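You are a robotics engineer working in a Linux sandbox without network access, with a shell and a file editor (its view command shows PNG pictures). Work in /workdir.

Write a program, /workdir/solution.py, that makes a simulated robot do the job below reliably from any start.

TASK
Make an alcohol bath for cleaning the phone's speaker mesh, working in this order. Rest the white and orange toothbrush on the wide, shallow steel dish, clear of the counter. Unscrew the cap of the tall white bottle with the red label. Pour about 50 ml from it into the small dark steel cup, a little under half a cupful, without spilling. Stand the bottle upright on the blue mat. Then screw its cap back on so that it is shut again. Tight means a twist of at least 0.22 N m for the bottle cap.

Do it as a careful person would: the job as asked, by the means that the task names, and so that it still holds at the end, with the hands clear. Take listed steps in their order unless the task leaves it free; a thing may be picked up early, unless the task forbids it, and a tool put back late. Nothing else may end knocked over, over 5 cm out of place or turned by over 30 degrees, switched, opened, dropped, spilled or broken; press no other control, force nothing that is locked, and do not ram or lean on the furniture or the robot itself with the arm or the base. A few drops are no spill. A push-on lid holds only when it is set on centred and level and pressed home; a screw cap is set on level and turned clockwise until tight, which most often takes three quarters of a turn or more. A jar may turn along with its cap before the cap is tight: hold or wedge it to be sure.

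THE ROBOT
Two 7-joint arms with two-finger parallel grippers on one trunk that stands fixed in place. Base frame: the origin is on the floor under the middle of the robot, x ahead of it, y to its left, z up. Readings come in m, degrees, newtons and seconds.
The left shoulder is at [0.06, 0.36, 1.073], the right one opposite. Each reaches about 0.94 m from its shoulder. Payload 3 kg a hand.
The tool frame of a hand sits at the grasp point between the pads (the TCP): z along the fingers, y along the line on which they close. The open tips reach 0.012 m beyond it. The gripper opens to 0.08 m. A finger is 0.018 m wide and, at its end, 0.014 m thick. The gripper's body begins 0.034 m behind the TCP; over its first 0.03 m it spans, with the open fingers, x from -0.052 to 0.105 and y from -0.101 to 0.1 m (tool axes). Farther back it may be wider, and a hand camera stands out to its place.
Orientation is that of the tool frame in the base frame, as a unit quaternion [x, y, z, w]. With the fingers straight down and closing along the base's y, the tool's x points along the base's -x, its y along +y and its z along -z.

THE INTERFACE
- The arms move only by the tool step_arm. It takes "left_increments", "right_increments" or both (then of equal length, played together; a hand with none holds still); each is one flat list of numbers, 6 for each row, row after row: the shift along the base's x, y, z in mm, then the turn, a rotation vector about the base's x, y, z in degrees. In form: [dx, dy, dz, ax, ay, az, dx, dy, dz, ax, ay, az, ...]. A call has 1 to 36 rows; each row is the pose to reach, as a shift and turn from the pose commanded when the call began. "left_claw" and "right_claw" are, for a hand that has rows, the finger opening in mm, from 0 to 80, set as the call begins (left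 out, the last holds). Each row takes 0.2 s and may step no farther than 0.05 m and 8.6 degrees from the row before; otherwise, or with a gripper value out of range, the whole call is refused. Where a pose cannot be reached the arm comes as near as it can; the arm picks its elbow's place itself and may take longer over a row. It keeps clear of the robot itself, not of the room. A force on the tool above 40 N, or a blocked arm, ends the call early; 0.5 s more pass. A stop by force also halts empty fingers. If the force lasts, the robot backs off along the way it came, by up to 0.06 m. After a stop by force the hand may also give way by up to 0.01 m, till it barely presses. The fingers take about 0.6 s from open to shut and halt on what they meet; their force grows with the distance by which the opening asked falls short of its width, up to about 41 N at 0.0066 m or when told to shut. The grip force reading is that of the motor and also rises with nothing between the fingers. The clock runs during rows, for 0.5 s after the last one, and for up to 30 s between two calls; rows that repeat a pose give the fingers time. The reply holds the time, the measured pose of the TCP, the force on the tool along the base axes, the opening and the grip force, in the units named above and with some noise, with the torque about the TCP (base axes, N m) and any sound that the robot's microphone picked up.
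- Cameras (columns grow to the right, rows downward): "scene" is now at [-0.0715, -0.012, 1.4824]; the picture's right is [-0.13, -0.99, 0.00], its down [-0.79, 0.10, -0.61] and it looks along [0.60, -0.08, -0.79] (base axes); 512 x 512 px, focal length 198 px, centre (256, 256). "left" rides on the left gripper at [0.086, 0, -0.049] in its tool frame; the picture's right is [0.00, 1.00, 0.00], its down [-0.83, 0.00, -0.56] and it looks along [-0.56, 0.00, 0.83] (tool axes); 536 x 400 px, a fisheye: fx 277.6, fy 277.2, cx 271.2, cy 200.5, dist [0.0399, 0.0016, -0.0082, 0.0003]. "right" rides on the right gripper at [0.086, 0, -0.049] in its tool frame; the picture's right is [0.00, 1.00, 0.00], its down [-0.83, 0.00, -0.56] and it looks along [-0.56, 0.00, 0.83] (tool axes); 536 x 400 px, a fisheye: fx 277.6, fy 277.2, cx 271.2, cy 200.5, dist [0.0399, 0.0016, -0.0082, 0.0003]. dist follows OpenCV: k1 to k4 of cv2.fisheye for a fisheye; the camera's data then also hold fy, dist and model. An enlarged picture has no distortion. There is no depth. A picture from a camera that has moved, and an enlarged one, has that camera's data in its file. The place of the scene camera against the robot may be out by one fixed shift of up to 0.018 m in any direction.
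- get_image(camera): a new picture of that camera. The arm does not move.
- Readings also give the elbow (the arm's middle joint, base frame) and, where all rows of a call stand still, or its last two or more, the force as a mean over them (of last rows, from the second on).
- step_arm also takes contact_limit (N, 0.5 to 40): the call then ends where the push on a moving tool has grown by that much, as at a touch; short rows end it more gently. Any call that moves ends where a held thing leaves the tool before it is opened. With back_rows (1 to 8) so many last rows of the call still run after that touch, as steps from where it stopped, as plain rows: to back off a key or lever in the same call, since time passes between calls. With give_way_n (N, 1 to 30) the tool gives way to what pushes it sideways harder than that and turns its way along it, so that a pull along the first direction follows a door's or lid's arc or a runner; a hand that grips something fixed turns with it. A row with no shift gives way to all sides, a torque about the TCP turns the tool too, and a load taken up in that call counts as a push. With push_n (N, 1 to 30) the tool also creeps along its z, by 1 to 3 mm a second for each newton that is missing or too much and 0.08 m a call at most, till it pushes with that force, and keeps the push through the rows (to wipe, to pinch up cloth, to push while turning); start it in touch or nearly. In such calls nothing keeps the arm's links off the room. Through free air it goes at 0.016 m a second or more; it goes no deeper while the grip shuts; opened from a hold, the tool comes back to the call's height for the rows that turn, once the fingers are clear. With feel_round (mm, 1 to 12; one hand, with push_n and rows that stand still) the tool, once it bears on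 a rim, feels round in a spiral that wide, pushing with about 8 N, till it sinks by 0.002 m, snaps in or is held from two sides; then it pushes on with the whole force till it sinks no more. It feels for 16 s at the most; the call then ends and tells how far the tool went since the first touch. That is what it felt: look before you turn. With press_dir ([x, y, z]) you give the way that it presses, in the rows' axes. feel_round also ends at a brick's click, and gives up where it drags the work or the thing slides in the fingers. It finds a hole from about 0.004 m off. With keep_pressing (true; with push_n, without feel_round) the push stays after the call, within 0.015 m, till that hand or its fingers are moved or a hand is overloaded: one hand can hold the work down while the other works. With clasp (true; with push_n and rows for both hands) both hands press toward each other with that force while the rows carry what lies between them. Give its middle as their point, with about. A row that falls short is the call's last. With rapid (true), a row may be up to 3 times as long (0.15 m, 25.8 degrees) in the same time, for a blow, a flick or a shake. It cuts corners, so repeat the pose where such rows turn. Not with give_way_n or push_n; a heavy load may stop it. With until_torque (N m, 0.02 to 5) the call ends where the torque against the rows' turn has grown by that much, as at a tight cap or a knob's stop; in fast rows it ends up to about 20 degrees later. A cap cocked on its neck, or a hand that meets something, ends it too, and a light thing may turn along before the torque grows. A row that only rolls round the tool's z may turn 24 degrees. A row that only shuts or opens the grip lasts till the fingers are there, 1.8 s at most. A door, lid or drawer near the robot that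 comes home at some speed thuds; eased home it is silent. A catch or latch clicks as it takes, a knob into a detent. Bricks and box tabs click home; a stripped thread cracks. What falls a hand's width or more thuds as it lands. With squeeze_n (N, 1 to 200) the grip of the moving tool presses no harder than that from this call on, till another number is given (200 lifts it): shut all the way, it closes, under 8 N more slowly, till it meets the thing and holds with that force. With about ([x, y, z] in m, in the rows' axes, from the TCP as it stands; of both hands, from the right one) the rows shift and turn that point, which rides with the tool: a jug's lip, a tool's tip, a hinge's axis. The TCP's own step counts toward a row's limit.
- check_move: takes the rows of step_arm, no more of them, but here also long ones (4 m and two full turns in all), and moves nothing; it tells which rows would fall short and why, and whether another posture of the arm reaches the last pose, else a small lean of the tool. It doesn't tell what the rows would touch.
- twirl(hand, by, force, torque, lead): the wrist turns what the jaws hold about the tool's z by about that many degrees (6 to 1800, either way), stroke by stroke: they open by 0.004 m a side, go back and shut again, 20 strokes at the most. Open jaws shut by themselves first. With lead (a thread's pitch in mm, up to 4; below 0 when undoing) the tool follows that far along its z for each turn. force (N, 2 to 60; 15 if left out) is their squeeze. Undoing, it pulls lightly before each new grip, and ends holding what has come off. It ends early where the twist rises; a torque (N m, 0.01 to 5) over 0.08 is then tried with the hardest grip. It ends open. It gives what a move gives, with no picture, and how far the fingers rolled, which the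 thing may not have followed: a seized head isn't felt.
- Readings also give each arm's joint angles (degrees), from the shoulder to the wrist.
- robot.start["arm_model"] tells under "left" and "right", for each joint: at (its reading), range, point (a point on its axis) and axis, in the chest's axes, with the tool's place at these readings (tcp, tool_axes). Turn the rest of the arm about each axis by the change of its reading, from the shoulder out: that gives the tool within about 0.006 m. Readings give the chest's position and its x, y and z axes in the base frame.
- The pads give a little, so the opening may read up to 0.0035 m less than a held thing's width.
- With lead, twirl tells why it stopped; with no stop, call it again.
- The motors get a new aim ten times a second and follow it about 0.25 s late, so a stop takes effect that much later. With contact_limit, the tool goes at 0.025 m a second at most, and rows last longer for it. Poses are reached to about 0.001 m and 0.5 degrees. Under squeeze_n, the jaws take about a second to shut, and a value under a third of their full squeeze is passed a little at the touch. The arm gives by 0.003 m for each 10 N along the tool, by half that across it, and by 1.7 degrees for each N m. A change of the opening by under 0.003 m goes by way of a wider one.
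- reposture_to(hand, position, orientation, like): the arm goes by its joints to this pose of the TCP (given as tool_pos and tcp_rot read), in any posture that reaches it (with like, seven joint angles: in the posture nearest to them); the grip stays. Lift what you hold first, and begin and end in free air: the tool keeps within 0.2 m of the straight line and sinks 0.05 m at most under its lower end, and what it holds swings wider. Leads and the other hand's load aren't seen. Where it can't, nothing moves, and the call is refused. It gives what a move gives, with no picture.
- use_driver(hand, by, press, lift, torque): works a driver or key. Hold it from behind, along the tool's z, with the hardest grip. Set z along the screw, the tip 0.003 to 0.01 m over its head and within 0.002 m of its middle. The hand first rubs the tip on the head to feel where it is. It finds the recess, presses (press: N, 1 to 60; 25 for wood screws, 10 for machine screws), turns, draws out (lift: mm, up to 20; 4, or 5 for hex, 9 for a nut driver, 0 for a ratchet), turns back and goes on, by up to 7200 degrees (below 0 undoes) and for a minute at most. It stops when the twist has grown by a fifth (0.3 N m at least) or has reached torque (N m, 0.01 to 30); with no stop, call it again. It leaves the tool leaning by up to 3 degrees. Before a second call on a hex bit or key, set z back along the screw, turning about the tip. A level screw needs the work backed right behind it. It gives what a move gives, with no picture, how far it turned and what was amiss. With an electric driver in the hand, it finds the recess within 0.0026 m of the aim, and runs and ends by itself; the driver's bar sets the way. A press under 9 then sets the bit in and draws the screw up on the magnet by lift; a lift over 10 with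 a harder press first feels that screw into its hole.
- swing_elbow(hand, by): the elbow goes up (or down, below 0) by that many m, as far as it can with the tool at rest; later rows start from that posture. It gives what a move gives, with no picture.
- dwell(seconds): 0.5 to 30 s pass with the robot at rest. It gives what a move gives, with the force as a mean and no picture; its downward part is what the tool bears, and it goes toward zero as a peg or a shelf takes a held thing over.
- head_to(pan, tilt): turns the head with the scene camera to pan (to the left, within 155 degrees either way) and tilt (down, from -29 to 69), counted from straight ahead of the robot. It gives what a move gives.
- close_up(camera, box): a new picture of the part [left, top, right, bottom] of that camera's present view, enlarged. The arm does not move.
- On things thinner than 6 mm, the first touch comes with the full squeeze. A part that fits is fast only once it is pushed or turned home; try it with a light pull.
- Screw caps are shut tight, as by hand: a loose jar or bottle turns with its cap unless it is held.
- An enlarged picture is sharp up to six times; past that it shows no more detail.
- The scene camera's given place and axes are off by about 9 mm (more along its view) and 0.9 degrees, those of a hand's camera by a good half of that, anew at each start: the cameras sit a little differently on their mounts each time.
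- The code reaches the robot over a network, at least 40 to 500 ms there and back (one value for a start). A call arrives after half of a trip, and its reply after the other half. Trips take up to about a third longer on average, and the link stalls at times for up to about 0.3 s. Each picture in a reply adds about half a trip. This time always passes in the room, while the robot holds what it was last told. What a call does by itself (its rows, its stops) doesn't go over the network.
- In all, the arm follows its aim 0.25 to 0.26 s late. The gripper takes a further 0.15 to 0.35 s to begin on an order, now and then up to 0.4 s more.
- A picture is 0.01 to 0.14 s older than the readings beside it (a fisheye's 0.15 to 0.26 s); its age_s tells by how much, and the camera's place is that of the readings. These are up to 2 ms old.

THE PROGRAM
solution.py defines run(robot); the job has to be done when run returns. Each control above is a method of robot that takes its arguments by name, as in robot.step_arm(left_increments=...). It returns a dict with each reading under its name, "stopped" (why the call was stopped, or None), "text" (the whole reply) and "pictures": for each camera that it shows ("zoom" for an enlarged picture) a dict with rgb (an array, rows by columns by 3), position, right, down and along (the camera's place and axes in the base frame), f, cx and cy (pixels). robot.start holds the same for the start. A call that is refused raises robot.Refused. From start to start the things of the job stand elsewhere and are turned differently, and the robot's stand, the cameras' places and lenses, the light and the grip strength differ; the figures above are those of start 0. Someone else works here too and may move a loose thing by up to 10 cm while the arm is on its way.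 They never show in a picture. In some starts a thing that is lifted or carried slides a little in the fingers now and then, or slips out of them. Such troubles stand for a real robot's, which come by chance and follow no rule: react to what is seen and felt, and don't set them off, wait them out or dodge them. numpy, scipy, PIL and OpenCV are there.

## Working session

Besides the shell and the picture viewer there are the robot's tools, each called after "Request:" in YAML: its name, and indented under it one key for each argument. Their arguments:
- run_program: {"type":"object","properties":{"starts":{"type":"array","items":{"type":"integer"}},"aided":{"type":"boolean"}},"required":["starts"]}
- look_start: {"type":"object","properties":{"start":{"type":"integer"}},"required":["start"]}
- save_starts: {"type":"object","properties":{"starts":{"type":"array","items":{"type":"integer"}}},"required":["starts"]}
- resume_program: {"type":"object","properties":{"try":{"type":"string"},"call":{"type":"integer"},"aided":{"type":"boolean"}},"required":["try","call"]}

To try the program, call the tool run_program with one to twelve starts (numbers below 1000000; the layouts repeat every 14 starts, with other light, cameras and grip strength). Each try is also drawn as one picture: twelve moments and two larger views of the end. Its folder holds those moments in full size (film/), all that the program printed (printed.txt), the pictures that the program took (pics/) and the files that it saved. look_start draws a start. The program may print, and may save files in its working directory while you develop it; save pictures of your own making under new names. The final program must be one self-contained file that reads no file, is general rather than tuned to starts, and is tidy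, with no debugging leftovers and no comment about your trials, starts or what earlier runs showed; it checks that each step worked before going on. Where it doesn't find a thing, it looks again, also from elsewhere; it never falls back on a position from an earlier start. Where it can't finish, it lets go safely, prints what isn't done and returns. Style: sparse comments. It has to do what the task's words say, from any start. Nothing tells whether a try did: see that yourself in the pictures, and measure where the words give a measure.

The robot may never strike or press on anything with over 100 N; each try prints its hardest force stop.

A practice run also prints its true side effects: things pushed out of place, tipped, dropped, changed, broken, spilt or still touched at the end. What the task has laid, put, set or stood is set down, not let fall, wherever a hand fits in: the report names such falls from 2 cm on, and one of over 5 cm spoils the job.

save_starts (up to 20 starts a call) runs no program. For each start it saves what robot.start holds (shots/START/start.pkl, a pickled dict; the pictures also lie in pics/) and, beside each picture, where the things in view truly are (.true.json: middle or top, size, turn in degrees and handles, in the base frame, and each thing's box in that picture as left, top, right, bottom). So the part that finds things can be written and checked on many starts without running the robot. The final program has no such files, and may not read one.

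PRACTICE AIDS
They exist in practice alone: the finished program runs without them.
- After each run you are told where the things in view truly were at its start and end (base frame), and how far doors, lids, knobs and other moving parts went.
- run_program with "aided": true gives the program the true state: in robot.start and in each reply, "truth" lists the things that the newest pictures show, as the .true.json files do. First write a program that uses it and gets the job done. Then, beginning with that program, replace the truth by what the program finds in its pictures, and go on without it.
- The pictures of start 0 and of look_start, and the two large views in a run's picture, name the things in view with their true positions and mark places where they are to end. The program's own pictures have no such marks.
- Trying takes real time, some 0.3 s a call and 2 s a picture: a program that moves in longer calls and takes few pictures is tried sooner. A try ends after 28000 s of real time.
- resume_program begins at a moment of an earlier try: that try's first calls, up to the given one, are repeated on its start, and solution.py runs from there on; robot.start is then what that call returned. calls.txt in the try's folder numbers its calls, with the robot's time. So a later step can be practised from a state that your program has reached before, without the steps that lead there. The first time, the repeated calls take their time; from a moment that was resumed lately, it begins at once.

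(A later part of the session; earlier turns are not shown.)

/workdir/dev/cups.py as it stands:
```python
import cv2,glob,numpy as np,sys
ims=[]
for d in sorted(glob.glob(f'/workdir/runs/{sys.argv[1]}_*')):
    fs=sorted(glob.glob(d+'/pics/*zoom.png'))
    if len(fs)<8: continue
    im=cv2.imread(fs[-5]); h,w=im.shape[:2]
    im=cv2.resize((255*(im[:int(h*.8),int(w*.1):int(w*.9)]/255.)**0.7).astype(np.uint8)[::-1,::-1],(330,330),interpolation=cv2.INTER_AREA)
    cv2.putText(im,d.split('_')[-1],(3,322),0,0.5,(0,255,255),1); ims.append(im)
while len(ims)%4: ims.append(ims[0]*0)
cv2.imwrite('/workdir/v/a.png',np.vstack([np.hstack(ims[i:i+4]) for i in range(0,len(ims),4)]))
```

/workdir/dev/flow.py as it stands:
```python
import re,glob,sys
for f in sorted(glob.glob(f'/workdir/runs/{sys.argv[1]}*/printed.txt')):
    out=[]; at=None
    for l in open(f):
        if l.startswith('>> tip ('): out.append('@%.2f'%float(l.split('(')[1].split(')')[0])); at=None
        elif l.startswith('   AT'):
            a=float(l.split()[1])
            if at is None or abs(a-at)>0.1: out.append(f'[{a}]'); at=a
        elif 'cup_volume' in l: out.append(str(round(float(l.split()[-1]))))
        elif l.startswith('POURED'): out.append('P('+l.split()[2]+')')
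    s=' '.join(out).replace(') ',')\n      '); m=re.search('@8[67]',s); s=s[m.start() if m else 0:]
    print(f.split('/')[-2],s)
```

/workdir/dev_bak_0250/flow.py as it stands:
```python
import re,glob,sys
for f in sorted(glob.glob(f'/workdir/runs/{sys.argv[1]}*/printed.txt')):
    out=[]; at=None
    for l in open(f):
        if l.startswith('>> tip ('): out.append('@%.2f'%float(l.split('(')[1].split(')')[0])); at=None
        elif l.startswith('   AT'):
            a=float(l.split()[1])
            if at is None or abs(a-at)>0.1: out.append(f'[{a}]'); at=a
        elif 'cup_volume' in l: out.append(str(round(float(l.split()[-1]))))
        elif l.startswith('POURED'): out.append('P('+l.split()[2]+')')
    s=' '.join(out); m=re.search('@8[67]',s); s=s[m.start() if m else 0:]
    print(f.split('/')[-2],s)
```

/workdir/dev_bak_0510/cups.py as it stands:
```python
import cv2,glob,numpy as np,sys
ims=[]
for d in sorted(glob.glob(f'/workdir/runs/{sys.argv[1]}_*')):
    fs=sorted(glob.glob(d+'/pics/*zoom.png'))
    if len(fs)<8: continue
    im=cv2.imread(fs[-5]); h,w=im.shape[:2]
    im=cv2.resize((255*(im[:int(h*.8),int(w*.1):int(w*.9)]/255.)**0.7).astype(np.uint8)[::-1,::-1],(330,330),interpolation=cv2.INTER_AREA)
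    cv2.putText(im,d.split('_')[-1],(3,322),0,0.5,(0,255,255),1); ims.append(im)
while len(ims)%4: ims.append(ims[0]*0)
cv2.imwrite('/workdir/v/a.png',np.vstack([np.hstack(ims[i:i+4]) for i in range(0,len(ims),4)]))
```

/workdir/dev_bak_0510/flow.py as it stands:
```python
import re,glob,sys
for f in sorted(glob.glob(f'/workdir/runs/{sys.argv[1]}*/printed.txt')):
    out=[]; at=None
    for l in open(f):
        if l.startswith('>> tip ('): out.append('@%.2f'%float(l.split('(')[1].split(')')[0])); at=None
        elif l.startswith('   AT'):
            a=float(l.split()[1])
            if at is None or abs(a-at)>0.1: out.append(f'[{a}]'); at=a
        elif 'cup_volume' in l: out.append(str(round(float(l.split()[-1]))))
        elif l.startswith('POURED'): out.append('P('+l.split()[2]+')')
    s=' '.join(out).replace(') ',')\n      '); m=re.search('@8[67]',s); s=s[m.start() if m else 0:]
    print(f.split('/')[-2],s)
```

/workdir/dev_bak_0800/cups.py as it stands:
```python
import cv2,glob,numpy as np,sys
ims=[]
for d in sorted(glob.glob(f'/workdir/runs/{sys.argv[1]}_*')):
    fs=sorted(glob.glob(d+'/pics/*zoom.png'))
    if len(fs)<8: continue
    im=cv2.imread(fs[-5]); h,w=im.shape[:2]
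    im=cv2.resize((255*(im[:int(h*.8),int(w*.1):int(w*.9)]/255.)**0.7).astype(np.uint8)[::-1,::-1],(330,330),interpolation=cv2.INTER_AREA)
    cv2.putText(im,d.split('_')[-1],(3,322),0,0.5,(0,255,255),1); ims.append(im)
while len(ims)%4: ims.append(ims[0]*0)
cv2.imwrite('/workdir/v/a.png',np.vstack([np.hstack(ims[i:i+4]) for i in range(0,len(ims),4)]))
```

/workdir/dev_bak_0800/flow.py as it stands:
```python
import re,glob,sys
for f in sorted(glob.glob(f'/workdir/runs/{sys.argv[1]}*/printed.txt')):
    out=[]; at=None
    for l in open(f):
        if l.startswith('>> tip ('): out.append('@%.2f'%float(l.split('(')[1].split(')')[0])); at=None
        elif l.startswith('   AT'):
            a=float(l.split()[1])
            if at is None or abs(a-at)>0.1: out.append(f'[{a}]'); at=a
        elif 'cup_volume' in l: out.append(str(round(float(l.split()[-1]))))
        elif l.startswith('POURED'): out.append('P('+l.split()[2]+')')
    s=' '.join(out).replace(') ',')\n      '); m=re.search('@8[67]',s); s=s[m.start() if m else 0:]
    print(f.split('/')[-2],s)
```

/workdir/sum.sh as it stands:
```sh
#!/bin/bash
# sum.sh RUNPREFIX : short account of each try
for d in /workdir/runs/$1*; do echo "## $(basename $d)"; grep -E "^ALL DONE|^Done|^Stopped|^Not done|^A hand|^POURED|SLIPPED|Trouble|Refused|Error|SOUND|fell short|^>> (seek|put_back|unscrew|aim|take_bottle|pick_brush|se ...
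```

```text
truly, at the end (base frame, m): toothbrush middle [0.84, 0.096, 0.839], turned 164.0 degrees; steel parts dish middle [0.8, 0.11, 0.821], turned -90.0 degrees; alcohol bottle middle [0.576, 0.134, 0.895], turned -157.0 degrees; steel rinse cup middle [0.53, -0.338, 0.826], turned 124.0 degrees; silicone repair mat middle [0.578, 0.137, 0.802], turned -90.0 degrees; bottle cap middle [0.576, 0.134, 0.982], turned 160.0 degrees; sim tray middle [0.671, 0.136, 0.803], turned -100.0 degrees; pink screwdriver middle [0.698, 0.068, 0.806], turned 83.0 degrees; sim card middle [0.671, 0.137, 0.803], turned -101.0 degrees; pink swivel cap middle [0.705, 0.123, 0.808], turned to -0.0 degrees (shut 0.0, open 360.0); glue tube middle [0.708, -0.049, 0.809], turned -165.0 degrees; pry pick middle [0.571, 0.243, 0.802], turned -80.0 degrees; tape roll middle [0.758, 0.004, 0.816], turned -31.0 degrees; microfibre cloth middle [0.638, -0.124, 0.805]; phone back cover middle [0.68, 0.223, 0.808], turned 94.0 degrees; old battery middle [0.69, -0.132, 0.802], turned -124.0 degrees
truly, parts that move: pink swivel cap turns from 0 (shut) to 360 (open) degrees: -0 at the start, -0 to -0 on the way, -0 at the end
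================================================================================================================================================================================================================================================================================================================================================================================================================================================================================================================================================================================================================================================================================================================================================================================================================================================================================================================================================================================================================================================================================================================================================================================================================================================================================================================================================================================================================================================================================================================================================================================================================================================================================================================================================================================================================================================================================================================================================================================================================================================================================================================================================================================================================================================================================================================================================================================================================================================================================================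===================================================================================================

start 408: the program ran to its end; ended at 727 s after 266 calls; force stops 0; side effects: none; picture: runs/033_start408/film.png
truly, at the start (base frame, m): toothbrush middle [0.506, 0.033, 0.809], turned -113.0 degrees; steel parts dish middle [0.8, 0.11, 0.821], turned -90.0 degrees; alcohol bottle middle [0.519, -0.372, 0.893], turned 136.0 degrees; steel rinse cup middle [0.679, -0.454, 0.826], turned -33.0 degrees; silicone repair mat middle [0.578, 0.137, 0.802], turned -90.0 degrees; bottle cap middle [0.519, -0.372, 0.98], turned 136.0 degrees
truly, at the end (base frame, m): toothbrush middle [0.84, 0.094, 0.839], turned 164.0 degrees; steel parts dish middle [0.8, 0.11, 0.821], turned -90.0 degrees; alcohol bottle middle [0.577, 0.135, 0.895], turned 166.0 degrees; steel rinse cup middle [0.679, -0.454, 0.826], turned -33.0 degrees; silicone repair mat middle [0.578, 0.137, 0.802], turned -90.0 degrees; bottle cap middle [0.577, 0.135, 0.982], turned -36.0 degrees; sim tray middle [0.671, 0.136, 0.803], turned -100.0 degrees; sim card middle [0.671, 0.137, 0.803], turned -101.0 degrees; pink screwdriver middle [0.698, 0.068, 0.806], turned 83.0 degrees; pink swivel cap middle [0.705, 0.123, 0.808], turned to 0.0 degrees (shut 0.0, open 360.0); glue tube middle [0.708, -0.049, 0.809], turned -165.0 degrees; pry pick middle [0.571, 0.243, 0.802], turned -80.0 degrees; tape roll middle [0.758, 0.004, 0.816], turned -31.0 degrees; phone back cover middle [0.68, 0.223, 0.808], turned 94.0 degrees; microfibre cloth middle [0.637, -0.125, 0.805]; opened phone middle [0.519, 0.39, 0.81], turned -80.0 degrees
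truly, parts that move: pink swivel cap turns from 0 (shut) to 360 (open) degrees: -0 at the start, -0 to -0 on the way, 0 at the end; third left small parts cabinet drawer slides from 0 (shut) to 125 (open) mm: 0 at the start, 0 to 0 on the way, 0 at the end; second left small parts cabinet drawer slides from 0 (shut) to 125 (open) mm: 0 at the start, 0 to 0 on the way, 0 at the end; bottom left small parts cabinet drawer slides from 0 (shut) to 125 (open) mm: 0 at the start, 0 to 0 on the way, 0 at the end
==============================================================================================================================================================================================================================================================================================================================================================================================================================================================================================================================================================================================================================================================================================================================================================================================================================================================================================================================================================================================================================================================================================================================================================================================================================================================================================================================================================================================================================================================================================================================================================================================================================================================================================================================================================================================================================================================================================================================================================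=====================================================================================================================================================================================================================================================================================================================================================================================================================================================================================================================================================================================================================================

start 409: the program ran to its end; ended at 690 s after 264 calls; force stops 0; side effects: none; picture: runs/033_start409/film.png
truly, at the start (base frame, m): toothbrush middle [0.556, -0.017, 0.809], turned -113.0 degrees; steel parts dish middle [0.85, 0.06, 0.821], turned -90.0 degrees; alcohol bottle middle [0.621, -0.279, 0.893], turned 34.0 degrees; steel rinse cup middle [0.684, -0.479, 0.826], turned 179.0 degrees; silicone repair mat middle [0.628, 0.087, 0.802], turned -90.0 degrees; bottle cap middle [0.621, -0.279, 0.98], turned 34.0 degrees; pry pick middle [0.621, 0.193, 0.802], turned -80.0 degrees; sim tray middle [0.721, 0.086, 0.803], turned -100.0 degrees; phone back cover middle [0.73, 0.173, 0.808], turned 94.0 degrees; pink screwdriver middle [0.748, 0.018, 0.806], turned 83.0 degrees; black wrapper middle [0.687, -0.249, 0.8]
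truly, at the end (base frame, m): toothbrush middle [0.889, 0.045, 0.839], turned 162.0 degrees; steel parts dish middle [0.85, 0.06, 0.821], turned -90.0 degrees; alcohol bottle middle [0.625, 0.09, 0.895], turned 63.0 degrees; steel rinse cup middle [0.684, -0.478, 0.826], turned 179.0 degrees; silicone repair mat middle [0.628, 0.087, 0.802], turned -90.0 degrees; bottle cap middle [0.625, 0.09, 0.982], turned 47.0 degrees; sim tray middle [0.721, 0.086, 0.803], turned -100.0 degrees; sim card middle [0.721, 0.087, 0.803], turned -101.0 degrees; pink screwdriver middle [0.748, 0.018, 0.806], turned 83.0 degrees; pink swivel cap middle [0.755, 0.073, 0.808], turned to -0.0 degrees (shut 0.0, open 360.0); glue tube middle [0.758, -0.099, 0.809], turned -165.0 degrees; pry pick middle [0.621, 0.193, 0.802], turned -80.0 degrees; tape roll middle [0.808, -0.046, 0.816], turned -31.0 degrees; phone back cover middle [0.73, 0.173, 0.808], turned 94.0 degrees; microfibre cloth middle [0.688, -0.174, 0.805]; opened phone middle [0.569, 0.34, 0.81], turned -80.0 degrees
truly, parts that move: pink swivel cap turns from 0 (shut) to 360 (open) degrees: -0 at the start, -0 to -0 on the way, -0 at the end; green swivel cap turns from 0 (shut) to 360 (open) degrees: 0 at the start, 0 to 0 on the way, 0 at the end
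================================================================================================================================================================================================================================================================================================================================================================================================================================================================================================================================================================================================================================================================================================================================================================================================================================================================================================================================================================================================================================================================================================================================================================================================================================================================================================================================================================================================================================================================================================================================================================================================================================================================================================================================================================================================================================================================================================================================================================================================================================================================================================================================================================================================================================================================================================================================================================================================================================================================================================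===================================================================================================

start 410: the program ran to its end; ended at 895 s after 325 calls; force stops 0; side effects: none; picture: runs/033_start410/film.png
truly, at the start (base frame, m): toothbrush middle [0.506, 0.033, 0.809], turned -113.0 degrees; steel parts dish middle [0.8, 0.11, 0.821], turned -90.0 degrees; alcohol bottle middle [0.535, -0.125, 0.893], turned 84.0 degrees; steel rinse cup middle [0.517, -0.384, 0.826], turned -152.0 degrees; silicone repair mat middle [0.578, 0.137, 0.802], turned -90.0 degrees; bottle cap middle [0.535, -0.125, 0.98], turned 84.0 degrees; black wrapper middle [0.637, -0.199, 0.8]; red lead middle [0.676, -0.298, 0.805]; speaker mesh middle [0.517, -0.384, 0.805], turned -152.0 degrees; battery pack middle [0.726, -0.326, 0.815], turned -37.0 degrees; camera module middle [0.675, -0.149, 0.806], turned -115.0 degrees; microfibre cloth middle [0.637, -0.124, 0.805]; short lead middle [0.732, -0.283, 0.803]; old battery middle [0.69, -0.132, 0.802], turned -124.0 degrees; teal phone middle [0.756, -0.214, 0.806], turned -89.0 degrees; pry pick middle [0.571, 0.243, 0.802], turned -80.0 degrees
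truly, at the end (base frame, m): toothbrush middle [0.839, 0.094, 0.839], turned 164.0 degrees; steel parts dish middle [0.8, 0.11, 0.821], turned -90.0 degrees; alcohol bottle middle [0.582, 0.148, 0.895], turned 101.0 degrees; steel rinse cup middle [0.508, -0.376, 0.826], turned -155.0 degrees; silicone repair mat middle [0.578, 0.137, 0.802], turned -90.0 degrees; bottle cap middle [0.582, 0.148, 0.982], turned 75.0 degrees; sim tray middle [0.671, 0.136, 0.803], turned -99.0 degrees; sim card middle [0.671, 0.137, 0.803], turned -101.0 degrees; pink screwdriver middle [0.698, 0.068, 0.806], turned 83.0 degrees; pink swivel cap middle [0.705, 0.123, 0.808], turned to -0.0 degrees (shut 0.0, open 360.0); pry pick middle [0.571, 0.243, 0.802], turned -80.0 degrees; glue tube middle [0.708, -0.049, 0.809], turned -165.0 degrees; tape roll middle [0.758, 0.004, 0.816], turned -31.0 degrees; phone back cover middle [0.68, 0.223, 0.808], turned 94.0 degrees; microfibre cloth middle [0.638, -0.124, 0.805]; opened phone middle [0.519, 0.39, 0.81], turned -80.0 degrees
truly, parts that move: pink swivel cap turns from 0 (shut) to 360 (open) degrees: -0 at the start, -0 to -0 on the way, -0 at the end
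================================================================================================================================================================================================================================================================================================================================================================================================================================================================================================================================================================================================================================================================================================================================================================================================================================================================================================================================================================================================================================================================================================================================================================================================================================================================================================================================================================================================================================================================================================================================================================================================================================================================================================================================================================================================================================================================================================================================================================================================================================================================================================================================================================================================================================================================================================================================================================================================================================================================================================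===================================================================================================

start 411: the program ran to its end; ended at 702 s after 281 calls; force stops 0; side effects: none; picture: runs/033_start411/film.png
truly, at the start (base frame, m): toothbrush middle [0.456, 0.033, 0.809], turned -113.0 degrees; steel parts dish middle [0.75, 0.11, 0.821], turned -90.0 degrees; alcohol bottle middle [0.467, -0.353, 0.893], turned -1.0 degrees; steel rinse cup middle [0.57, -0.446, 0.826], turned 126.0 degrees; silicone repair mat middle [0.528, 0.137, 0.802], turned -90.0 degrees; bottle cap middle [0.467, -0.353, 0.98], turned -1.0 degrees; microfibre cloth middle [0.587, -0.125, 0.805]; glue tube middle [0.658, -0.049, 0.809], turned -165.0 degrees; pink screwdriver middle [0.648, 0.068, 0.806], turned 83.0 degrees; sim tray middle [0.621, 0.136, 0.803], turned -100.0 degrees; camera module middle [0.625, -0.149, 0.806], turned -115.0 degrees; tape roll middle [0.708, 0.004, 0.816], turned -31.0 degrees; old battery middle [0.64, -0.132, 0.802], turned -124.0 degrees; pink swivel cap middle [0.655, 0.123, 0.808], turned to -0.0 degrees (shut 0.0, open 360.0); main board middle [0.5, -0.53, 0.801], turned -78.0 degrees; black wrapper middle [0.587, -0.199, 0.8]
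truly, at the end (base frame, m): toothbrush middle [0.777, 0.101, 0.835], turned 164.0 degrees; steel parts dish middle [0.75, 0.11, 0.821], turned -90.0 degrees; alcohol bottle middle [0.525, 0.135, 0.895], turned 30.0 degrees; steel rinse cup middle [0.57, -0.446, 0.826], turned 126.0 degrees; silicone repair mat middle [0.528, 0.137, 0.802], turned -90.0 degrees; bottle cap middle [0.525, 0.135, 0.982], turned -174.0 degrees; sim tray middle [0.621, 0.136, 0.803], turned -100.0 degrees; sim card middle [0.621, 0.137, 0.803], turned -101.0 degrees; pink screwdriver middle [0.648, 0.068, 0.806], turned 83.0 degrees; pink swivel cap middle [0.655, 0.123, 0.808], turned to 0.0 degrees (shut 0.0, open 360.0); pry pick middle [0.521, 0.243, 0.802], turned -80.0 degrees; glue tube middle [0.658, -0.049, 0.809], turned -165.0 degrees; phone back cover middle [0.63, 0.223, 0.808], turned 94.0 degrees; tape roll middle [0.708, 0.004, 0.816], turned -31.0 degrees; microfibre cloth middle [0.587, -0.125, 0.805]; used display pouch middle [0.568, 0.388, 0.805], turned 169.0 degrees
truly, parts that move: pink swivel cap turns from 0 (shut) to 360 (open) degrees: -0 at the start, -0 to -0 on the way, 0 at the end
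================================================================================================================================================================================================================================================================================================================================================================================================================================================================================================================================================================================================================================================================================================================================================================================================================================================================================================================================================================================================================================================================================================================================================================================================================================================================================================================================================================================================================================================================================================================================================================================================================================================================================================================================================================================================================================================================================================================================================================================================================================================================================================================================================================================================================================================================================================================================================================================================================================================================================================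===================================================================================================

start 414: the program ran to its end; ended at 669 s after 267 calls; force stops 0; side effects: none; picture: runs/033_start414/film.png
truly, at the start (base frame, m): toothbrush middle [0.506, 0.033, 0.809], turned -113.0 degrees; steel parts dish middle [0.8, 0.11, 0.821], turned -90.0 degrees; alcohol bottle middle [0.516, -0.173, 0.893], turned -114.0 degrees; steel rinse cup middle [0.494, -0.304, 0.826], turned 15.0 degrees; silicone repair mat middle [0.578, 0.137, 0.802], turned -90.0 degrees; bottle cap middle [0.516, -0.173, 0.98], turned -114.0 degrees; sim card middle [0.671, 0.137, 0.803], turned -101.0 degrees; sim tray middle [0.671, 0.136, 0.803], turned -100.0 degrees; phone back cover middle [0.68, 0.223, 0.808], turned 94.0 degrees; pink swivel cap middle [0.705, 0.123, 0.808], turned to -0.0 degrees (shut 0.0, open 360.0); pry pick middle [0.571, 0.243, 0.802], turned -80.0 degrees; pink screwdriver middle [0.698, 0.068, 0.806], turned 83.0 degrees; tape roll middle [0.758, 0.004, 0.816], turned -31.0 degrees; red lead middle [0.676, -0.298, 0.805]; used display pouch middle [0.618, 0.387, 0.806], turned 169.0 degrees; glue tube middle [0.708, -0.049, 0.809], turned -165.0 degrees
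truly, at the end (base frame, m): toothbrush middle [0.833, 0.099, 0.837], turned 164.0 degrees; steel parts dish middle [0.8, 0.11, 0.821], turned -90.0 degrees; alcohol bottle middle [0.577, 0.137, 0.895], turned -97.0 degrees; steel rinse cup middle [0.494, -0.304, 0.826], turned 15.0 degrees; silicone repair mat middle [0.578, 0.137, 0.802], turned -90.0 degrees; bottle cap middle [0.577, 0.137, 0.982], turned -132.0 degrees; sim tray middle [0.671, 0.136, 0.803], turned -100.0 degrees; sim card middle [0.671, 0.137, 0.803], turned -101.0 degrees; pink screwdriver middle [0.698, 0.068, 0.806], turned 83.0 degrees; pink swivel cap middle [0.705, 0.123, 0.808], turned to -0.0 degrees (shut 0.0, open 360.0); pry pick middle [0.571, 0.243, 0.802], turned -80.0 degrees; glue tube middle [0.708, -0.049, 0.809], turned -165.0 degrees; tape roll middle [0.758, 0.004, 0.816], turned -31.0 degrees; phone back cover middle [0.68, 0.223, 0.808], turned 94.0 degrees; microfibre cloth middle [0.637, -0.125, 0.805]; opened phone middle [0.519, 0.39, 0.81], turned -80.0 degrees
truly, parts that move: pink swivel cap turns from 0 (shut) to 360 (open) degrees: -0 at the start, -0 to -0 on the way, -0 at the end
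================================================================================================================================================================================================================================================================================================================================================================================================================================================================================================================================================================================================================================================================================================================================================================================================================================================================================================================================================================================================================================================================================================================================================================================================================================================================================================================================================================================================================================================================================================================================================================================================================================================================================================================================================================================================================================================================================================================================================================================================================================================================================================================================================================================================================================================================================================================================================================================================================================================================================================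===================================================================================================

start 415: the program ran to its end; ended at 603 s after 251 calls; force stops 0; side effects: none; picture: runs/033_start415/film.png
truly, at the start (base frame, m): toothbrush middle [0.556, 0.033, 0.809], turned -113.0 degrees; steel parts dish middle [0.85, 0.11, 0.821], turned -90.0 degrees; alcohol bottle middle [0.571, -0.182, 0.893], turned 39.0 degrees; steel rinse cup middle [0.588, -0.412, 0.826], turned -75.0 degrees; silicone repair mat middle [0.628, 0.137, 0.802], turned -90.0 degrees; bottle cap middle [0.571, -0.182, 0.98], turned 39.0 degrees; speaker mesh middle [0.588, -0.412, 0.805], turned -75.0 degrees; red lead middle [0.726, -0.298, 0.805]; black wrapper middle [0.687, -0.199, 0.8]; battery pack middle [0.775, -0.326, 0.815], turned -37.0 degrees; short lead middle [0.782, -0.283, 0.803]; camera module middle [0.725, -0.149, 0.806], turned -115.0 degrees; pry pick middle [0.621, 0.243, 0.802], turned -80.0 degrees; microfibre cloth middle [0.687, -0.125, 0.805]; sim tray middle [0.721, 0.136, 0.803], turned -100.0 degrees; old battery middle [0.74, -0.132, 0.802], turned -124.0 degrees
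truly, at the end (base frame, m): toothbrush middle [0.881, 0.103, 0.837], turned 167.0 degrees; steel parts dish middle [0.85, 0.11, 0.821], turned -90.0 degrees; alcohol bottle middle [0.628, 0.137, 0.895], turned 71.0 degrees; steel rinse cup middle [0.588, -0.412, 0.826], turned -75.0 degrees; silicone repair mat middle [0.628, 0.137, 0.802], turned -90.0 degrees; bottle cap middle [0.628, 0.137, 0.982], turned -129.0 degrees; sim tray middle [0.722, 0.136, 0.803], turned -100.0 degrees; sim card middle [0.721, 0.137, 0.803], turned -101.0 degrees; pink screwdriver middle [0.748, 0.068, 0.806], turned 83.0 degrees; pink swivel cap middle [0.755, 0.123, 0.808], turned to 0.0 degrees (shut 0.0, open 360.0); glue tube middle [0.758, -0.049, 0.809], turned -165.0 degrees; pry pick middle [0.622, 0.243, 0.802], turned -80.0 degrees; tape roll middle [0.808, 0.004, 0.816], turned -31.0 degrees; phone back cover middle [0.73, 0.223, 0.808], turned 94.0 degrees; microfibre cloth middle [0.687, -0.125, 0.805]; opened phone middle [0.569, 0.39, 0.81], turned -80.0 degrees
truly, parts that move: pink swivel cap turns from 0 (shut) to 360 (open) degrees: -0 at the start, -0 to -0 on the way, 0 at the end
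================================================================================================================================================================================================================================================================================================================================================================================================================================================================================================================================================================================================================================================================================================================================================================================================================================================================================================================================================================================================================================================================================================================================================================================================================================================================================================================================================================================================================================================================================================================================================================================================================================================================================================================================================================================================================================================================================================================================================================================================================================================================================================================================================================================================================================================================================================================================================================================================================================================================================================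===================================================================================================

start 416: the program ran to its end; ended at 834 s after 283 calls; force stops 0; side effects: none; picture: runs/033_start416/film.png
truly, at the start (base frame, m): toothbrush middle [0.556, 0.033, 0.809], turned -113.0 degrees; steel parts dish middle [0.85, 0.11, 0.821], turned -90.0 degrees; alcohol bottle middle [0.597, -0.227, 0.893], turned 112.0 degrees; steel rinse cup middle [0.538, -0.451, 0.826], turned 113.0 degrees; silicone repair mat middle [0.628, 0.137, 0.802], turned -90.0 degrees; bottle cap middle [0.597, -0.227, 0.98], turned 112.0 degrees; red lead middle [0.726, -0.298, 0.805]; sim tray middle [0.721, 0.136, 0.803], turned -100.0 degrees; pink screwdriver middle [0.748, 0.068, 0.806], turned 83.0 degrees; pink swivel cap middle [0.755, 0.123, 0.808], turned to -0.0 degrees (shut 0.0, open 360.0); main board middle [0.6, -0.53, 0.801], turned -78.0 degrees; black wrapper middle [0.687, -0.199, 0.8]; pry pick middle [0.621, 0.243, 0.802], turned -80.0 degrees; battery pack middle [0.776, -0.326, 0.815], turned -37.0 degrees
truly, at the end (base frame, m): toothbrush middle [0.876, 0.1, 0.835], turned 167.0 degrees; steel parts dish middle [0.85, 0.11, 0.821], turned -90.0 degrees; alcohol bottle middle [0.626, 0.138, 0.895], turned 144.0 degrees; steel rinse cup middle [0.538, -0.451, 0.826], turned 113.0 degrees; silicone repair mat middle [0.628, 0.137, 0.802], turned -90.0 degrees; bottle cap middle [0.626, 0.138, 0.982], turned 116.0 degrees; sim tray middle [0.721, 0.136, 0.803], turned -99.0 degrees; sim card middle [0.721, 0.137, 0.803], turned -101.0 degrees; pink screwdriver middle [0.748, 0.068, 0.806], turned 83.0 degrees;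 pink swivel cap middle [0.755, 0.123, 0.808], turned to -0.0 degrees (shut 0.0, open 360.0); glue tube middle [0.758, -0.049, 0.809], turned -165.0 degrees; pry pick middle [0.621, 0.243, 0.802], turned -80.0 degrees; tape roll middle [0.808, 0.004, 0.816], turned -31.0 degrees; phone back cover middle [0.73, 0.223, 0.808], turned 94.0 degrees; microfibre cloth middle [0.688, -0.124, 0.805]; opened phone middle [0.569, 0.39, 0.81], turned -80.0 degrees
truly, parts that move: pink swivel cap turns from 0 (shut) to 360 (open) degrees: -0 at the start, -0 to -0 on the way, -0 at the end
===============================================================================================================================================================================================================================================================================================================================================================================================================================================================================================================================================================================================================================================================================================================================================================================================================================================================================================================================================================================================================================================================================================================================================================================================================================================================================================================================================================================================================================================================================================================================================================================================================================================================================================================================================================================================================================================================================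====================================================================================================================================================================================================================================================================================================================================================================================================================================================================================================================================================================================================================================================================================================================

start 417: the program ran to its end; ended at 634 s after 266 calls; force stops 0; side effects: none; picture: runs/033_start417/film.png
truly, at the start (base frame, m): toothbrush middle [0.506, -0.017, 0.809], turned -113.0 degrees; steel parts dish middle [0.8, 0.06, 0.821], turned -90.0 degrees; alcohol bottle middle [0.549, -0.292, 0.893], turned -131.0 degrees; steel rinse cup middle [0.655, -0.516, 0.826], turned 70.0 degrees; silicone repair mat middle [0.578, 0.087, 0.802], turned -90.0 degrees; bottle cap middle [0.549, -0.292, 0.98], turned -131.0 degrees; main board middle [0.55, -0.58, 0.801], turned -78.0 degrees; red lead middle [0.676, -0.348, 0.805]; battery pack middle [0.726, -0.376, 0.815], turned -37.0 degrees; black wrapper middle [0.637, -0.249, 0.8]
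truly, at the end (base frame, m): toothbrush middle [0.831, 0.049, 0.837], turned 161.0 degrees; steel parts dish middle [0.8, 0.06, 0.821], turned -90.0 degrees; alcohol bottle middle [0.576, 0.083, 0.895], turned -105.0 degrees; steel rinse cup middle [0.655, -0.516, 0.826], turned 70.0 degrees; silicone repair mat middle [0.578, 0.087, 0.802], turned -90.0 degrees; bottle cap middle [0.576, 0.083, 0.982], turned 50.0 degrees; sim tray middle [0.671, 0.086, 0.803], turned -99.0 degrees; pink screwdriver middle [0.698, 0.018, 0.806], turned 83.0 degrees; sim card middle [0.671, 0.087, 0.803], turned -101.0 degrees; pink swivel cap middle [0.705, 0.073, 0.808], turned to 0.0 degrees (shut 0.0, open 360.0); glue tube middle [0.708, -0.099, 0.809], turned -165.0 degrees; pry pick middle [0.571, 0.193, 0.802], turned -80.0 degrees; tape roll middle [0.758, -0.046, 0.816], turned -31.0 degrees; phone back cover middle [0.68, 0.173, 0.808], turned 94.0 degrees; microfibre cloth middle [0.638, -0.174, 0.805]; opened phone middle [0.519, 0.34, 0.81], turned -80.0 degrees
truly, parts that move: pink swivel cap turns from 0 (shut) to 360 (open) degrees: -0 at the start, -0 to -0 on the way, 0 at the end; second left small parts cabinet drawer slides from 0 (shut) to 125 (open) mm: 0 at the start, 0 to 0 on the way, 0 at the end; third left small parts cabinet drawer slides from 0 (shut) to 125 (open) mm: 0 at the start, 0 to 0 on the way, 0 at the end
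================================================================================================================================================================================================================================================================================================================================================================================================================================================================================================================================================================================================================================================================================================================================================================================================================================================================================================================================================================================================================================================================================================================================================================================================================================================================================================================================================================================================================================================================================================================================================================================================================================================================================================================================================================================================================================================================================================================================================================================================================================================================================================================================================================================================================================================================================================================================================================================================================================================================================================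===================================================================================================

start 418: the program ran to its end; ended at 646 s after 255 calls; force stops 0; side effects: none; picture: runs/033_start418/film.png
truly, at the start (base frame, m): toothbrush middle [0.506, 0.033, 0.809], turned -113.0 degrees; steel parts dish middle [0.8, 0.11, 0.821], turned -90.0 degrees; alcohol bottle middle [0.517, -0.193, 0.893], turned -111.0 degrees; steel rinse cup middle [0.59, -0.432, 0.826], turned 87.0 degrees; silicone repair mat middle [0.578, 0.137, 0.802], turned -90.0 degrees; bottle cap middle [0.517, -0.193, 0.98], turned -111.0 degrees; pry pick middle [0.571, 0.243, 0.802], turned -80.0 degrees; sim tray middle [0.671, 0.136, 0.803], turned -100.0 degrees; phone back cover middle [0.68, 0.223, 0.808], turned 94.0 degrees; pink swivel cap middle [0.705, 0.123, 0.808], turned to -0.0 degrees (shut 0.0, open 360.0); pink screwdriver middle [0.698, 0.068, 0.806], turned 83.0 degrees; opened phone middle [0.519, 0.39, 0.811], turned -80.0 degrees; used display pouch middle [0.618, 0.387, 0.806], turned 169.0 degrees; black wrapper middle [0.637, -0.199, 0.8]; red lead middle [0.676, -0.298, 0.805]; glue tube middle [0.708, -0.049, 0.809], turned -165.0 degrees
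truly, at the end (base frame, m): toothbrush middle [0.827, 0.097, 0.836], turned 164.0 degrees; steel parts dish middle [0.8, 0.11, 0.821], turned -90.0 degrees; alcohol bottle middle [0.577, 0.139, 0.895], turned -81.0 degrees; steel rinse cup middle [0.59, -0.432, 0.826], turned 87.0 degrees; silicone repair mat middle [0.578, 0.137, 0.802], turned -90.0 degrees; bottle cap middle [0.577, 0.139, 0.982], turned -106.0 degrees; sim tray middle [0.672, 0.136, 0.803], turned -99.0 degrees; sim card middle [0.671, 0.137, 0.803], turned -101.0 degrees; pink screwdriver middle [0.698, 0.068, 0.806], turned 83.0 degrees; pink swivel cap middle [0.705, 0.123, 0.808], turned to 0.0 degrees (shut 0.0, open 360.0); pry pick middle [0.572, 0.243, 0.802], turned -80.0 degrees; glue tube middle [0.708, -0.049, 0.809], turned -165.0 degrees; tape roll middle [0.758, 0.004, 0.816], turned -31.0 degrees; phone back cover middle [0.68, 0.223, 0.808], turned 94.0 degrees; microfibre cloth middle [0.638, -0.124, 0.805]; opened phone middle [0.519, 0.39, 0.81], turned -80.0 degrees
truly, parts that move: pink swivel cap turns from 0 (shut) to 360 (open) degrees: -0 at the start, -0 to -0 on the way, 0 at the end
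================================================================================================================================================================================================================================================================================================================================================================================================================================================================================================================================================================================================================================================================================================================================================================================================================================================================================================================================================================================================================================================================================================================================================================================================================================================================================================================================================================================================================================================================================================================================================================================================================================================================================================================================================================================================================================================================================================================================================================================================================================================================================================================================================================================================================================================================================================================================================================================================================================================================================================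===================================================================================================
```

```bash
cd /workdir && W=60 ./sum.sh 033 | cut -c1-700; grep LEFTWIDTH runs/033_*/printed.txt | cut -c1-120 | grep -v "LEFTWIDTH 1 "; python3 dev/cups.py 033
```

```text
## 033_start307
pick_brush;put_brush;take_bottle;unscrew; -441.0 off;aim (81.0000);POURED 26.9 34.4 2.42 88.15;POURED 53.3 44.8 2.42 89.58;seat_cap; sank; 222.0 tight;Done: the cup holds about 53 ml.;
75/76 
## 033_start406
pick_brush;put_brush;take_bottle;unscrew; -271.0 off;aim (81.0000);POURED 28.1 32.5 2.44 87.84;POURED 59.7 55.2 2.44 89.62;seat_cap; sank; 252.0 tight;Done: the cup holds about 60 ml.;
113/114 73/74 
## 033_start407
pick_brush;put_brush;take_bottle;unscrew; -441.0 off;aim (81.0000);POURED 13.3 20.8 2.45 87.34;POURED 17.4 26.0 2.45 88.24;POURED 52.7 51.3 2.45 89.32;seat_cap; sank; 232.0 tight;Done: the cup holds about 53 ml.;
115/115 74/75 
## 033_start408
pick_brush;put_brush;take_bottle;unscrew; -271.0 off;aim (81.0000);POURED 19.1 11.7 2.37 88.33;POURED 52.1 40.3 2.37 89.58;seat_cap; sank; 222.0 tight;Done: the cup holds about 52 ml.;
75/75 
## 033_start409
pick_brush;put_brush;take_bottle;unscrew; -451.0 off;aim (81.0000);POURED 15.6 9.1 2.42 88.22;POURED 26.9 27.3 2.42 89.12;POURED 53.3 53.2 2.42 90.02;seat_cap; , tilt: [-4.3, 38.2]; 252.0 tight;Done: the cup holds about 53 ml.;
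73/75 
## 033_start410
pick_brush;put_brush;take_bottle;unscrew; -441.0 off;aim (81.0000);POURED 0.0 3.9 2.44 85.54;POURED 0.0 -2.6 2.44 85.54;POURED 0.0 2.6 2.44 85.54;POURED 0.0 11.7 2.44 85.54;POURED 0.0 18.2 2.44 85.54;POURED 0.0 13.0 2.44 85.54;POURED 0.0 3.9 2.44 85.54;POURED 0.0 -9.1 2.44 85.54;POURED 0.0 5.2 2.44 85.54;POURED 0.0 3.9 2.44 85.54;POURED 0.0 -11.7 2.44 85.54;POURED 0.0 -13.0 2.44 85.67;POURED 4.0 -3.9 2.44 88.96;POURED 50.6 50.6 2.44 89.86;seat_cap; sank; 262.0 tight;Done: the cup holds about 51 ml.;
114/115 95/95 101/100    TRUE steel rinse cup [0.515, -0.383, 0.826] tilt 0;   TRUE steel rinse cup [0.513, -0.382, 0.826] tilt 0;   TRUE steel rinse cup [0.512, -0.38, 0.826] tilt 0;   TRUE steel rinse cup [0.51, -0.378, 0.826] tilt 0;   TRUE steel rinse cup [0.51, -0.378, 0.828] tilt 4;   TRUE steel rinse cup [0.508, -0.376, 0.826] tilt 0;
## 033_start411
pick_brush;put_brush;take_bottle;unscrew; -271.0 off;aim (81.0000);POURED 0.0 7.8 2.45 85.21;POURED 26.9 26.0 2.45 88.21;POURED 50.2 48.7 2.45 89.39;seat_cap; , tilt: [-3.1, 41.5]; sank; 222.0 tight;Done: the cup holds about 50 ml.;
115/116 75/76 
## 033_start414
pick_brush;put_brush;take_bottle;unscrew; -441.0 off;aim (81.0000);POURED 13.8 9.1 2.42 87.8;POURED 28.1 16.9 2.42 88.82;POURED 48.9 51.9 2.42 90.23;seat_cap; 262.0 tight;Done: the cup holds about 49 ml.;
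113/115 73/75 78/80 
## 033_start415
pick_brush;put_brush;take_bottle;unscrew; -271.0 off;aim (81.0000);POURED 16.2 29.2 2.49 88.07;POURED 24.5 39.6 2.49 88.97;POURED 52.1 59.7 2.49 89.87;seat_cap; sank; 253.0 tight;Done: the cup holds about 52 ml.;
74/74 
## 033_start416
pick_brush;put_brush;take_bottle;unscrew; -274.0 it turns too hard, or the strokes slip, at about 1.0; -48.0 it turns too hard, or the strokes slip, at about 1.15; -173.0 it turns too hard, or the strokes slip, at about 1.4; -272.0 off;aim (81.0000);POURED 25.7 35.7 2.41 88.2;POURED 47.7 46.1 2.41 89.1;seat_cap; sank; 232.0 tight;Done: the cup holds about 48 ml.;
115/115 71/72 75/73 
## 033_start417
pick_brush;put_brush;take_bottle;unscrew; -271.0 off;aim (81.0000);POURED 15.6 1.9 2.41 87.75;POURED 23.9 18.8 2.41 88.65;POURED 50.2 42.2 2.41 89.55;seat_cap; sank; 232.0 tight;Done: the cup holds about 50 ml.;
70/76 75/76 81/81 
## 033_start418
pick_brush;put_brush;take_bottle;unscrew; -441.0 off;aim (81.0000);POURED 9.2 22.1 2.43 87.91;POURED 38.4 41.6 2.43 88.81;POURED 49.6 50.0 2.43 89.27;seat_cap; sank; 261.0 tight;Done: the cup holds about 50 ml.;
74/74 
```

View /workdir/v/a.png

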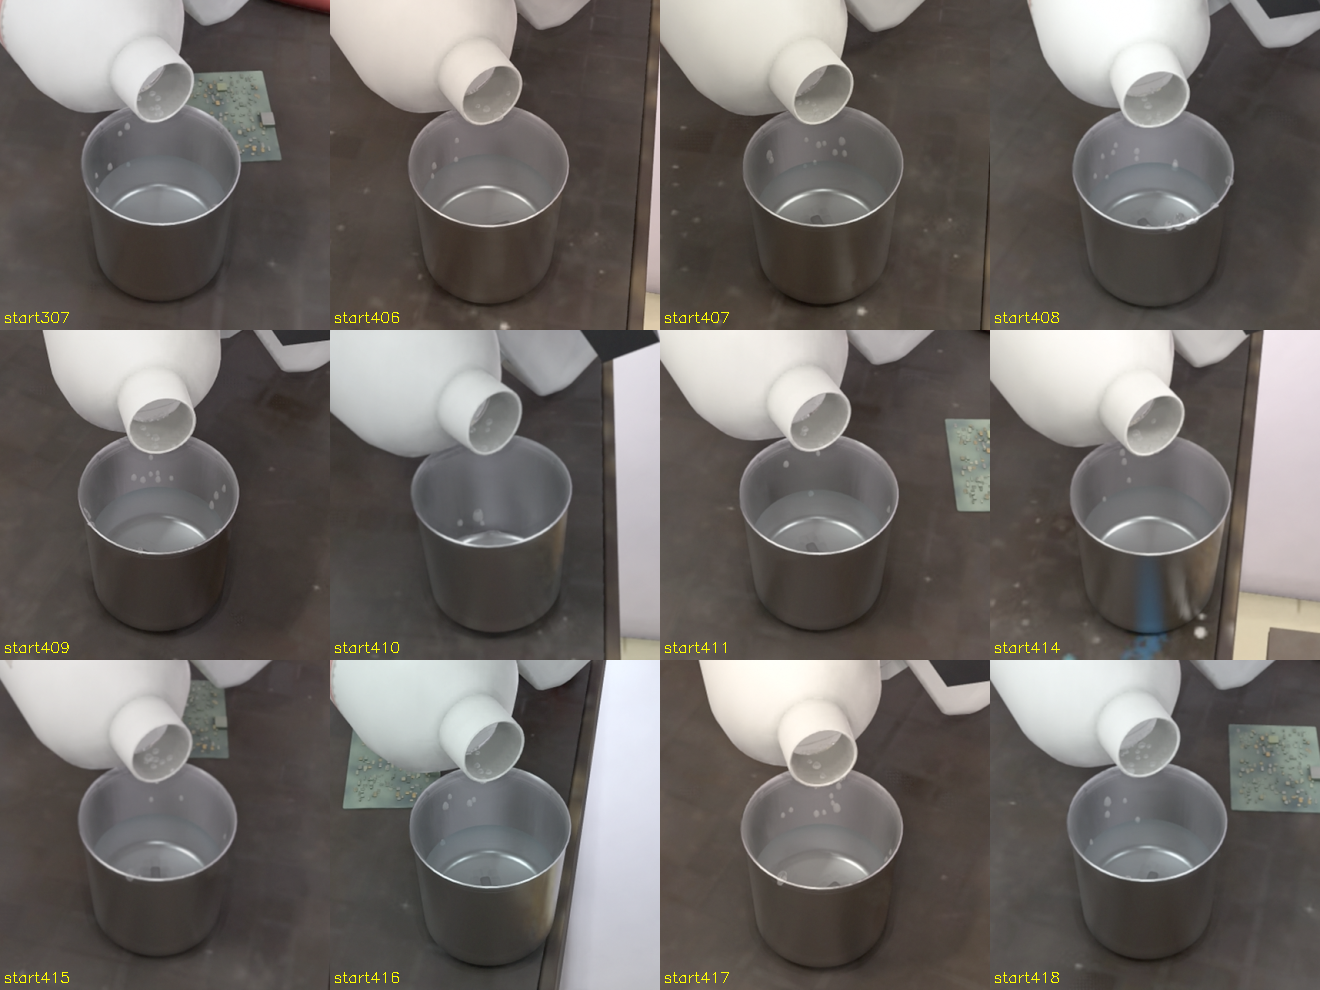

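```bash
cd /workdir && python3 dev/flow.py 033 | cut -c1-520; ls runs/033_start410/pics/*zoom.png | tail -8; ls runs/033_start410/pics/*.png | wc -l; awk '/>> aim/{f=1} f' runs/033_start410/printed.txt | head -64 | cut -c1-170
```

```text
033_start307 @86.46 [86.33] 0 0 @87.23 [86.96] 0 0 @87.86 [88.15] 11 21 34 29 36 21 32 17 @84.15 [84.28] 27 P(34.4)
      @89.05 [88.52] 32 34 34 @89.24 [89.58] 42 48 52 @85.58 [85.75] 53 P(44.8)
033_start406 @86.12 [86.37] 0 0 @87.27 [87.15] 0 1 @88.08 [87.84] 10 27 12 14 17 19 24 25 @83.84 [84.53] 28 P(32.5)
      @88.72 [88.45] 31 34 36 36 @89.01 [89.02] 35 42 45 42 @89.42 [89.02] 39 40 39 @89.46 [89.62] 57 @85.62 [85.66] 60 P(55.2)
033_start407 @86.05 [86.61] 0 0 @87.51 [87.34] 1 2 7 7 9 @83.34 [83.56] 13 P(20.8)
      @88.25 [87.68] 16 17 17 @83.68 [84.02] 17 P(26.0)
      @89.14 [89.32] 32 41 45 47 41 52 @85.32 [85.37] 53 P(51.3)
033_start408 @86.26 [86.66] 0 0 @87.61 [87.62] 1 0 @88.53 [88.33] 10 19 15 13 27 21 20 28 @84.33 [84.79] 19 P(11.7)
      @89.23 [88.68] 25 31 37 37 37 @89.17 [88.99] 41 43 43 @89.39 [89.58] 50 @85.58 [85.88] 52 P(40.3)
033_start409 @86.22 [86.43] 0 0 @87.33 [87.41] 0 0 @88.31 [88.22] 3 7 6 10 9 12 38 18 @84.22 [84.74] 16 P(9.1)
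      @89.11 [88.55] 19 16 19 @84.55 [84.91] 27 P(27.3)
      @90.02 [89.84] 38 43 47 51 @85.84 [86.02] 53 P(53.2)
033_start410 @86.59 [86.29] 0 0 @87.19 [87.06] 0 0 @87.96 [88.31] 0 0 @89.21 [88.96] 0 5 0 0 0 @84.96 [85.09] 4 P(-3.9)
      @89.86 [89.28] 3 @85.28 P(50.6)
033_start411 @86.11 [85.66] 0 0 @86.56 [86.38] 0 0 @87.28 [87.43] 0 0 @88.36 [88.21] 9 14 14 22 21 15 24 21 @84.21 [84.65] 27 P(26.0)
      @89.11 [88.92] 32 35 37 37 @89.46 [89.39] 43 46 48 50 @85.39 [85.49] 50 P(48.7)
033_start414 @86.23 [86.3] 1 1 @87.20 [87.09] 1 1 @87.99 [87.8] 1 5 7 9 9 @83.80 [84.02] 14 P(9.1)
      @88.70 [88.82] 19 22 22 26 28 28 @84.82 [84.79] 28 P(16.9)
      @89.70 [89.41] 33 35 34 @90.07 [90.23] 41 46 46 48 @86.23 [86.43] 49 P(51.9)
033_start415 @86.18 [86.45] 0 0 @87.35 [87.26] 0 0 @88.16 [88.07] 4 10 10 13 9 12 13 16 @84.07 [84.35] 16 P(29.2)
      @88.97 [88.65] 27 20 20 19 @84.65 [84.96] 24 P(39.6)
      @89.87 [89.73] 34 40 43 46 51 @85.73 [85.89] 52 P(59.7)
033_start416 @86.32 [86.06] 0 0 @86.96 [87.36] 1 1 @88.26 [88.2] 12 16 17 18 @84.20 [84.41] 26 P(35.7)
      @89.10 [88.91] 31 35 38 40 42 44 46 47 @84.91 [85.05] 48 P(46.1)
033_start417 @86.61 [86.37] 0 0 @87.27 [87.75] 3 7 9 10 10 @83.75 [83.73] 16 P(1.9)
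      @88.65 [88.23] 20 22 23 23 @84.14 [84.65] 24 P(18.8)
      @89.55 [89.38] 36 41 45 48 50 @85.38 [85.33] 50 P(42.2)
033_start418 @86.30 [86.14] 1 1 @87.04 [87.18] 1 1 @88.08 [87.91] 0 6 6 9 10 12 @83.91 [84.36] 9 P(22.1)
      @88.81 [88.71] 23 27 29 30 27 31 37 38 @84.71 [84.77] 38 P(41.6)
      @89.27 [89.24] 41 43 46 48 49 @85.24 [85.05] 50 P(50.0)
runs/033_start410/pics/296_zoom.png
runs/033_start410/pics/300_zoom.png
runs/033_start410/pics/303_zoom.png
runs/033_start410/pics/306_zoom.png
runs/033_start410/pics/347_zoom.png
runs/033_start410/pics/351_zoom.png
runs/033_start410/pics/364_zoom.png
runs/033_start410/pics/367_zoom.png
126
>> aim (81.0000)
>> tip_up ()
<< tip_up None
>> watch_cup ()
   TRUE bottle cap [0.497, -0.187, 1.155] tilt 29
105 268s R309 step_arm l [0.4962, -0.1847, 1.1604] q [12, 15, 40, 98, 7, 47, -38] F [0.1, 0.1, -0.5] w 0.0318 
   [106] find_ring ([ 0.518  -0.3846  0.8517],0.9833)
<< watch_cup True
>> carry ([ 0.5945 -0.4757  0.8617],40)
   TRUE alcohol bottle [0.594, -0.476, 0.955] tilt 0
107 270s R312 step_arm r [0.5922, -0.4773, 0.9565] q [-8, 20, -26, 137, 110, 90, 26] F [0.4, -0.9, -2.0] w 0.0706 
109 dwell 1 [-0.07, -0.18, -2.3] [0.08, -0.2, -0.19]
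   [110] fit_grip ([-0.095  0.     0.003],0.9221)
   GRIP 0.095 true 0.094 depth 0.003 true 0.002
<< carry None
   [111] find_ring ([ 0.518  -0.3846  0.8517],0.9833)
   TRUE alcohol bottle [0.593, -0.472, 0.907] tilt 66
112 280s R325 step_arm r [0.5866, -0.4705, 0.912] q [1, 18, -29, 132, 89, 68, -30] F [-0.2, -0.6, -2.2] w 0.0706 
114 dwell 1 [-0.06, -0.03, -2.49] [0.1, 0.14, -0.15]
   [115] fit_grip ([-0.101  0.     0.002],0.7450)
   GRIP 0.101 true 0.100 depth 0.002 true 0.005
   [116] find_ring ([ 0.5344 -0.4132  0.9441],0.7750)
   [117] find_ring ([ 0.5179 -0.3847  0.8517],0.9833)
   TRUE alcohol bottle [0.579, -0.447, 0.879] tilt 79
118 288s R342 step_arm r [0.5723, -0.4449, 0.8829] q [4, 17, -26, 138, 99, 60, -48] F [-0.9, -0.6, -2.4] w 0.0706 
   [119] find_ring ([ 0.518  -0.3846  0.8517],0.9833)
   [119] find_ring ([ 0.5169 -0.3831  0.8971],0.7417)
<< aim <<run_path>.View object at 0x7fba78754950>
120 dwell 30 [0.02, 0.01, -2.45] [0.01, 0.01, -0.02]
121 dwell 30 [0.0, 0.0, -2.43] [-0.04, 0.06, -0.06]
>> run_out (arr)
>> tip (81.0000)
122 352s R404 step_arm r [0.5722, -0.446, 0.8834] q [4, 17, -26, 138, 99, 60, -48] F [-0.1, 0.1, -2.7] w 0.0706 
<< tip 81.0349
   REACHED 81.03
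123 dwell 1 [0.33, -0.02, -2.53] [-0.01, -0.33, -0.02]
   [124] find_ring ([ 0.5179 -0.3846  0.8517],0.9917)
   [124] find_ring ([ 0.5169 -0.3841  0.898 ],0.7500)
   AT 81.03
   [124] cup_volume 0.0000
125 dwell 1 [0.0, -0.04, -2.48] [0.04, -0.15, -0.01]
   [126] find_ring ([ 0.5179 -0.3846  0.8517],0.9917)
   [126] find_ring ([ 0.5169 -0.3841  0.898 ],0.7750)
   AT 81.03
   [126] cup_volume 0.0000
>> tip (81.9349)
127 359s R420 step_arm r [0.573, -0.4456, 0.8829] q [4, 17, -26, 138, 99, 60, -48] F [-0.2, 0.4, -2.7] w 0.0706 
<< tip 81.6740
   REACHED 81.67
128 dwell 1 [0.1, 0.13, -2.45] [0.26, 0.2, -0.12]
   [129] find_ring ([ 0.518  -0.3846  0.8517],0.9917)
   [129] find_ring ([ 0.5177 -0.3834  0.8965],0.7917)
   AT 81.67
   [129] cup_volume 0.0000
130 dwell 1 [-0.11, 0.16, -2.3] [-0.12, -0.18, 0.15]
   [131] find_ring ([ 0.518  -0.3845  0.8517],0.9833)
   [131] find_ring ([ 0.5176 -0.3833  0.8965],0.7917)
   AT 81.67
   [131] cup_volume 0.0000
>> tip (82.5740)
132 365s R440 step_arm r [0.5725, -0.4461, 0.8825] q [4, 17, -26, 138, 100, 60, -50] F [-0.3, -0.4, -1.9] w 0.0706 
<< tip 82.6699
   REACHED 82.67
133 dwell 1 [0.11, 0.14, -2.48] [-0.13, -0.25, -0.25]
```

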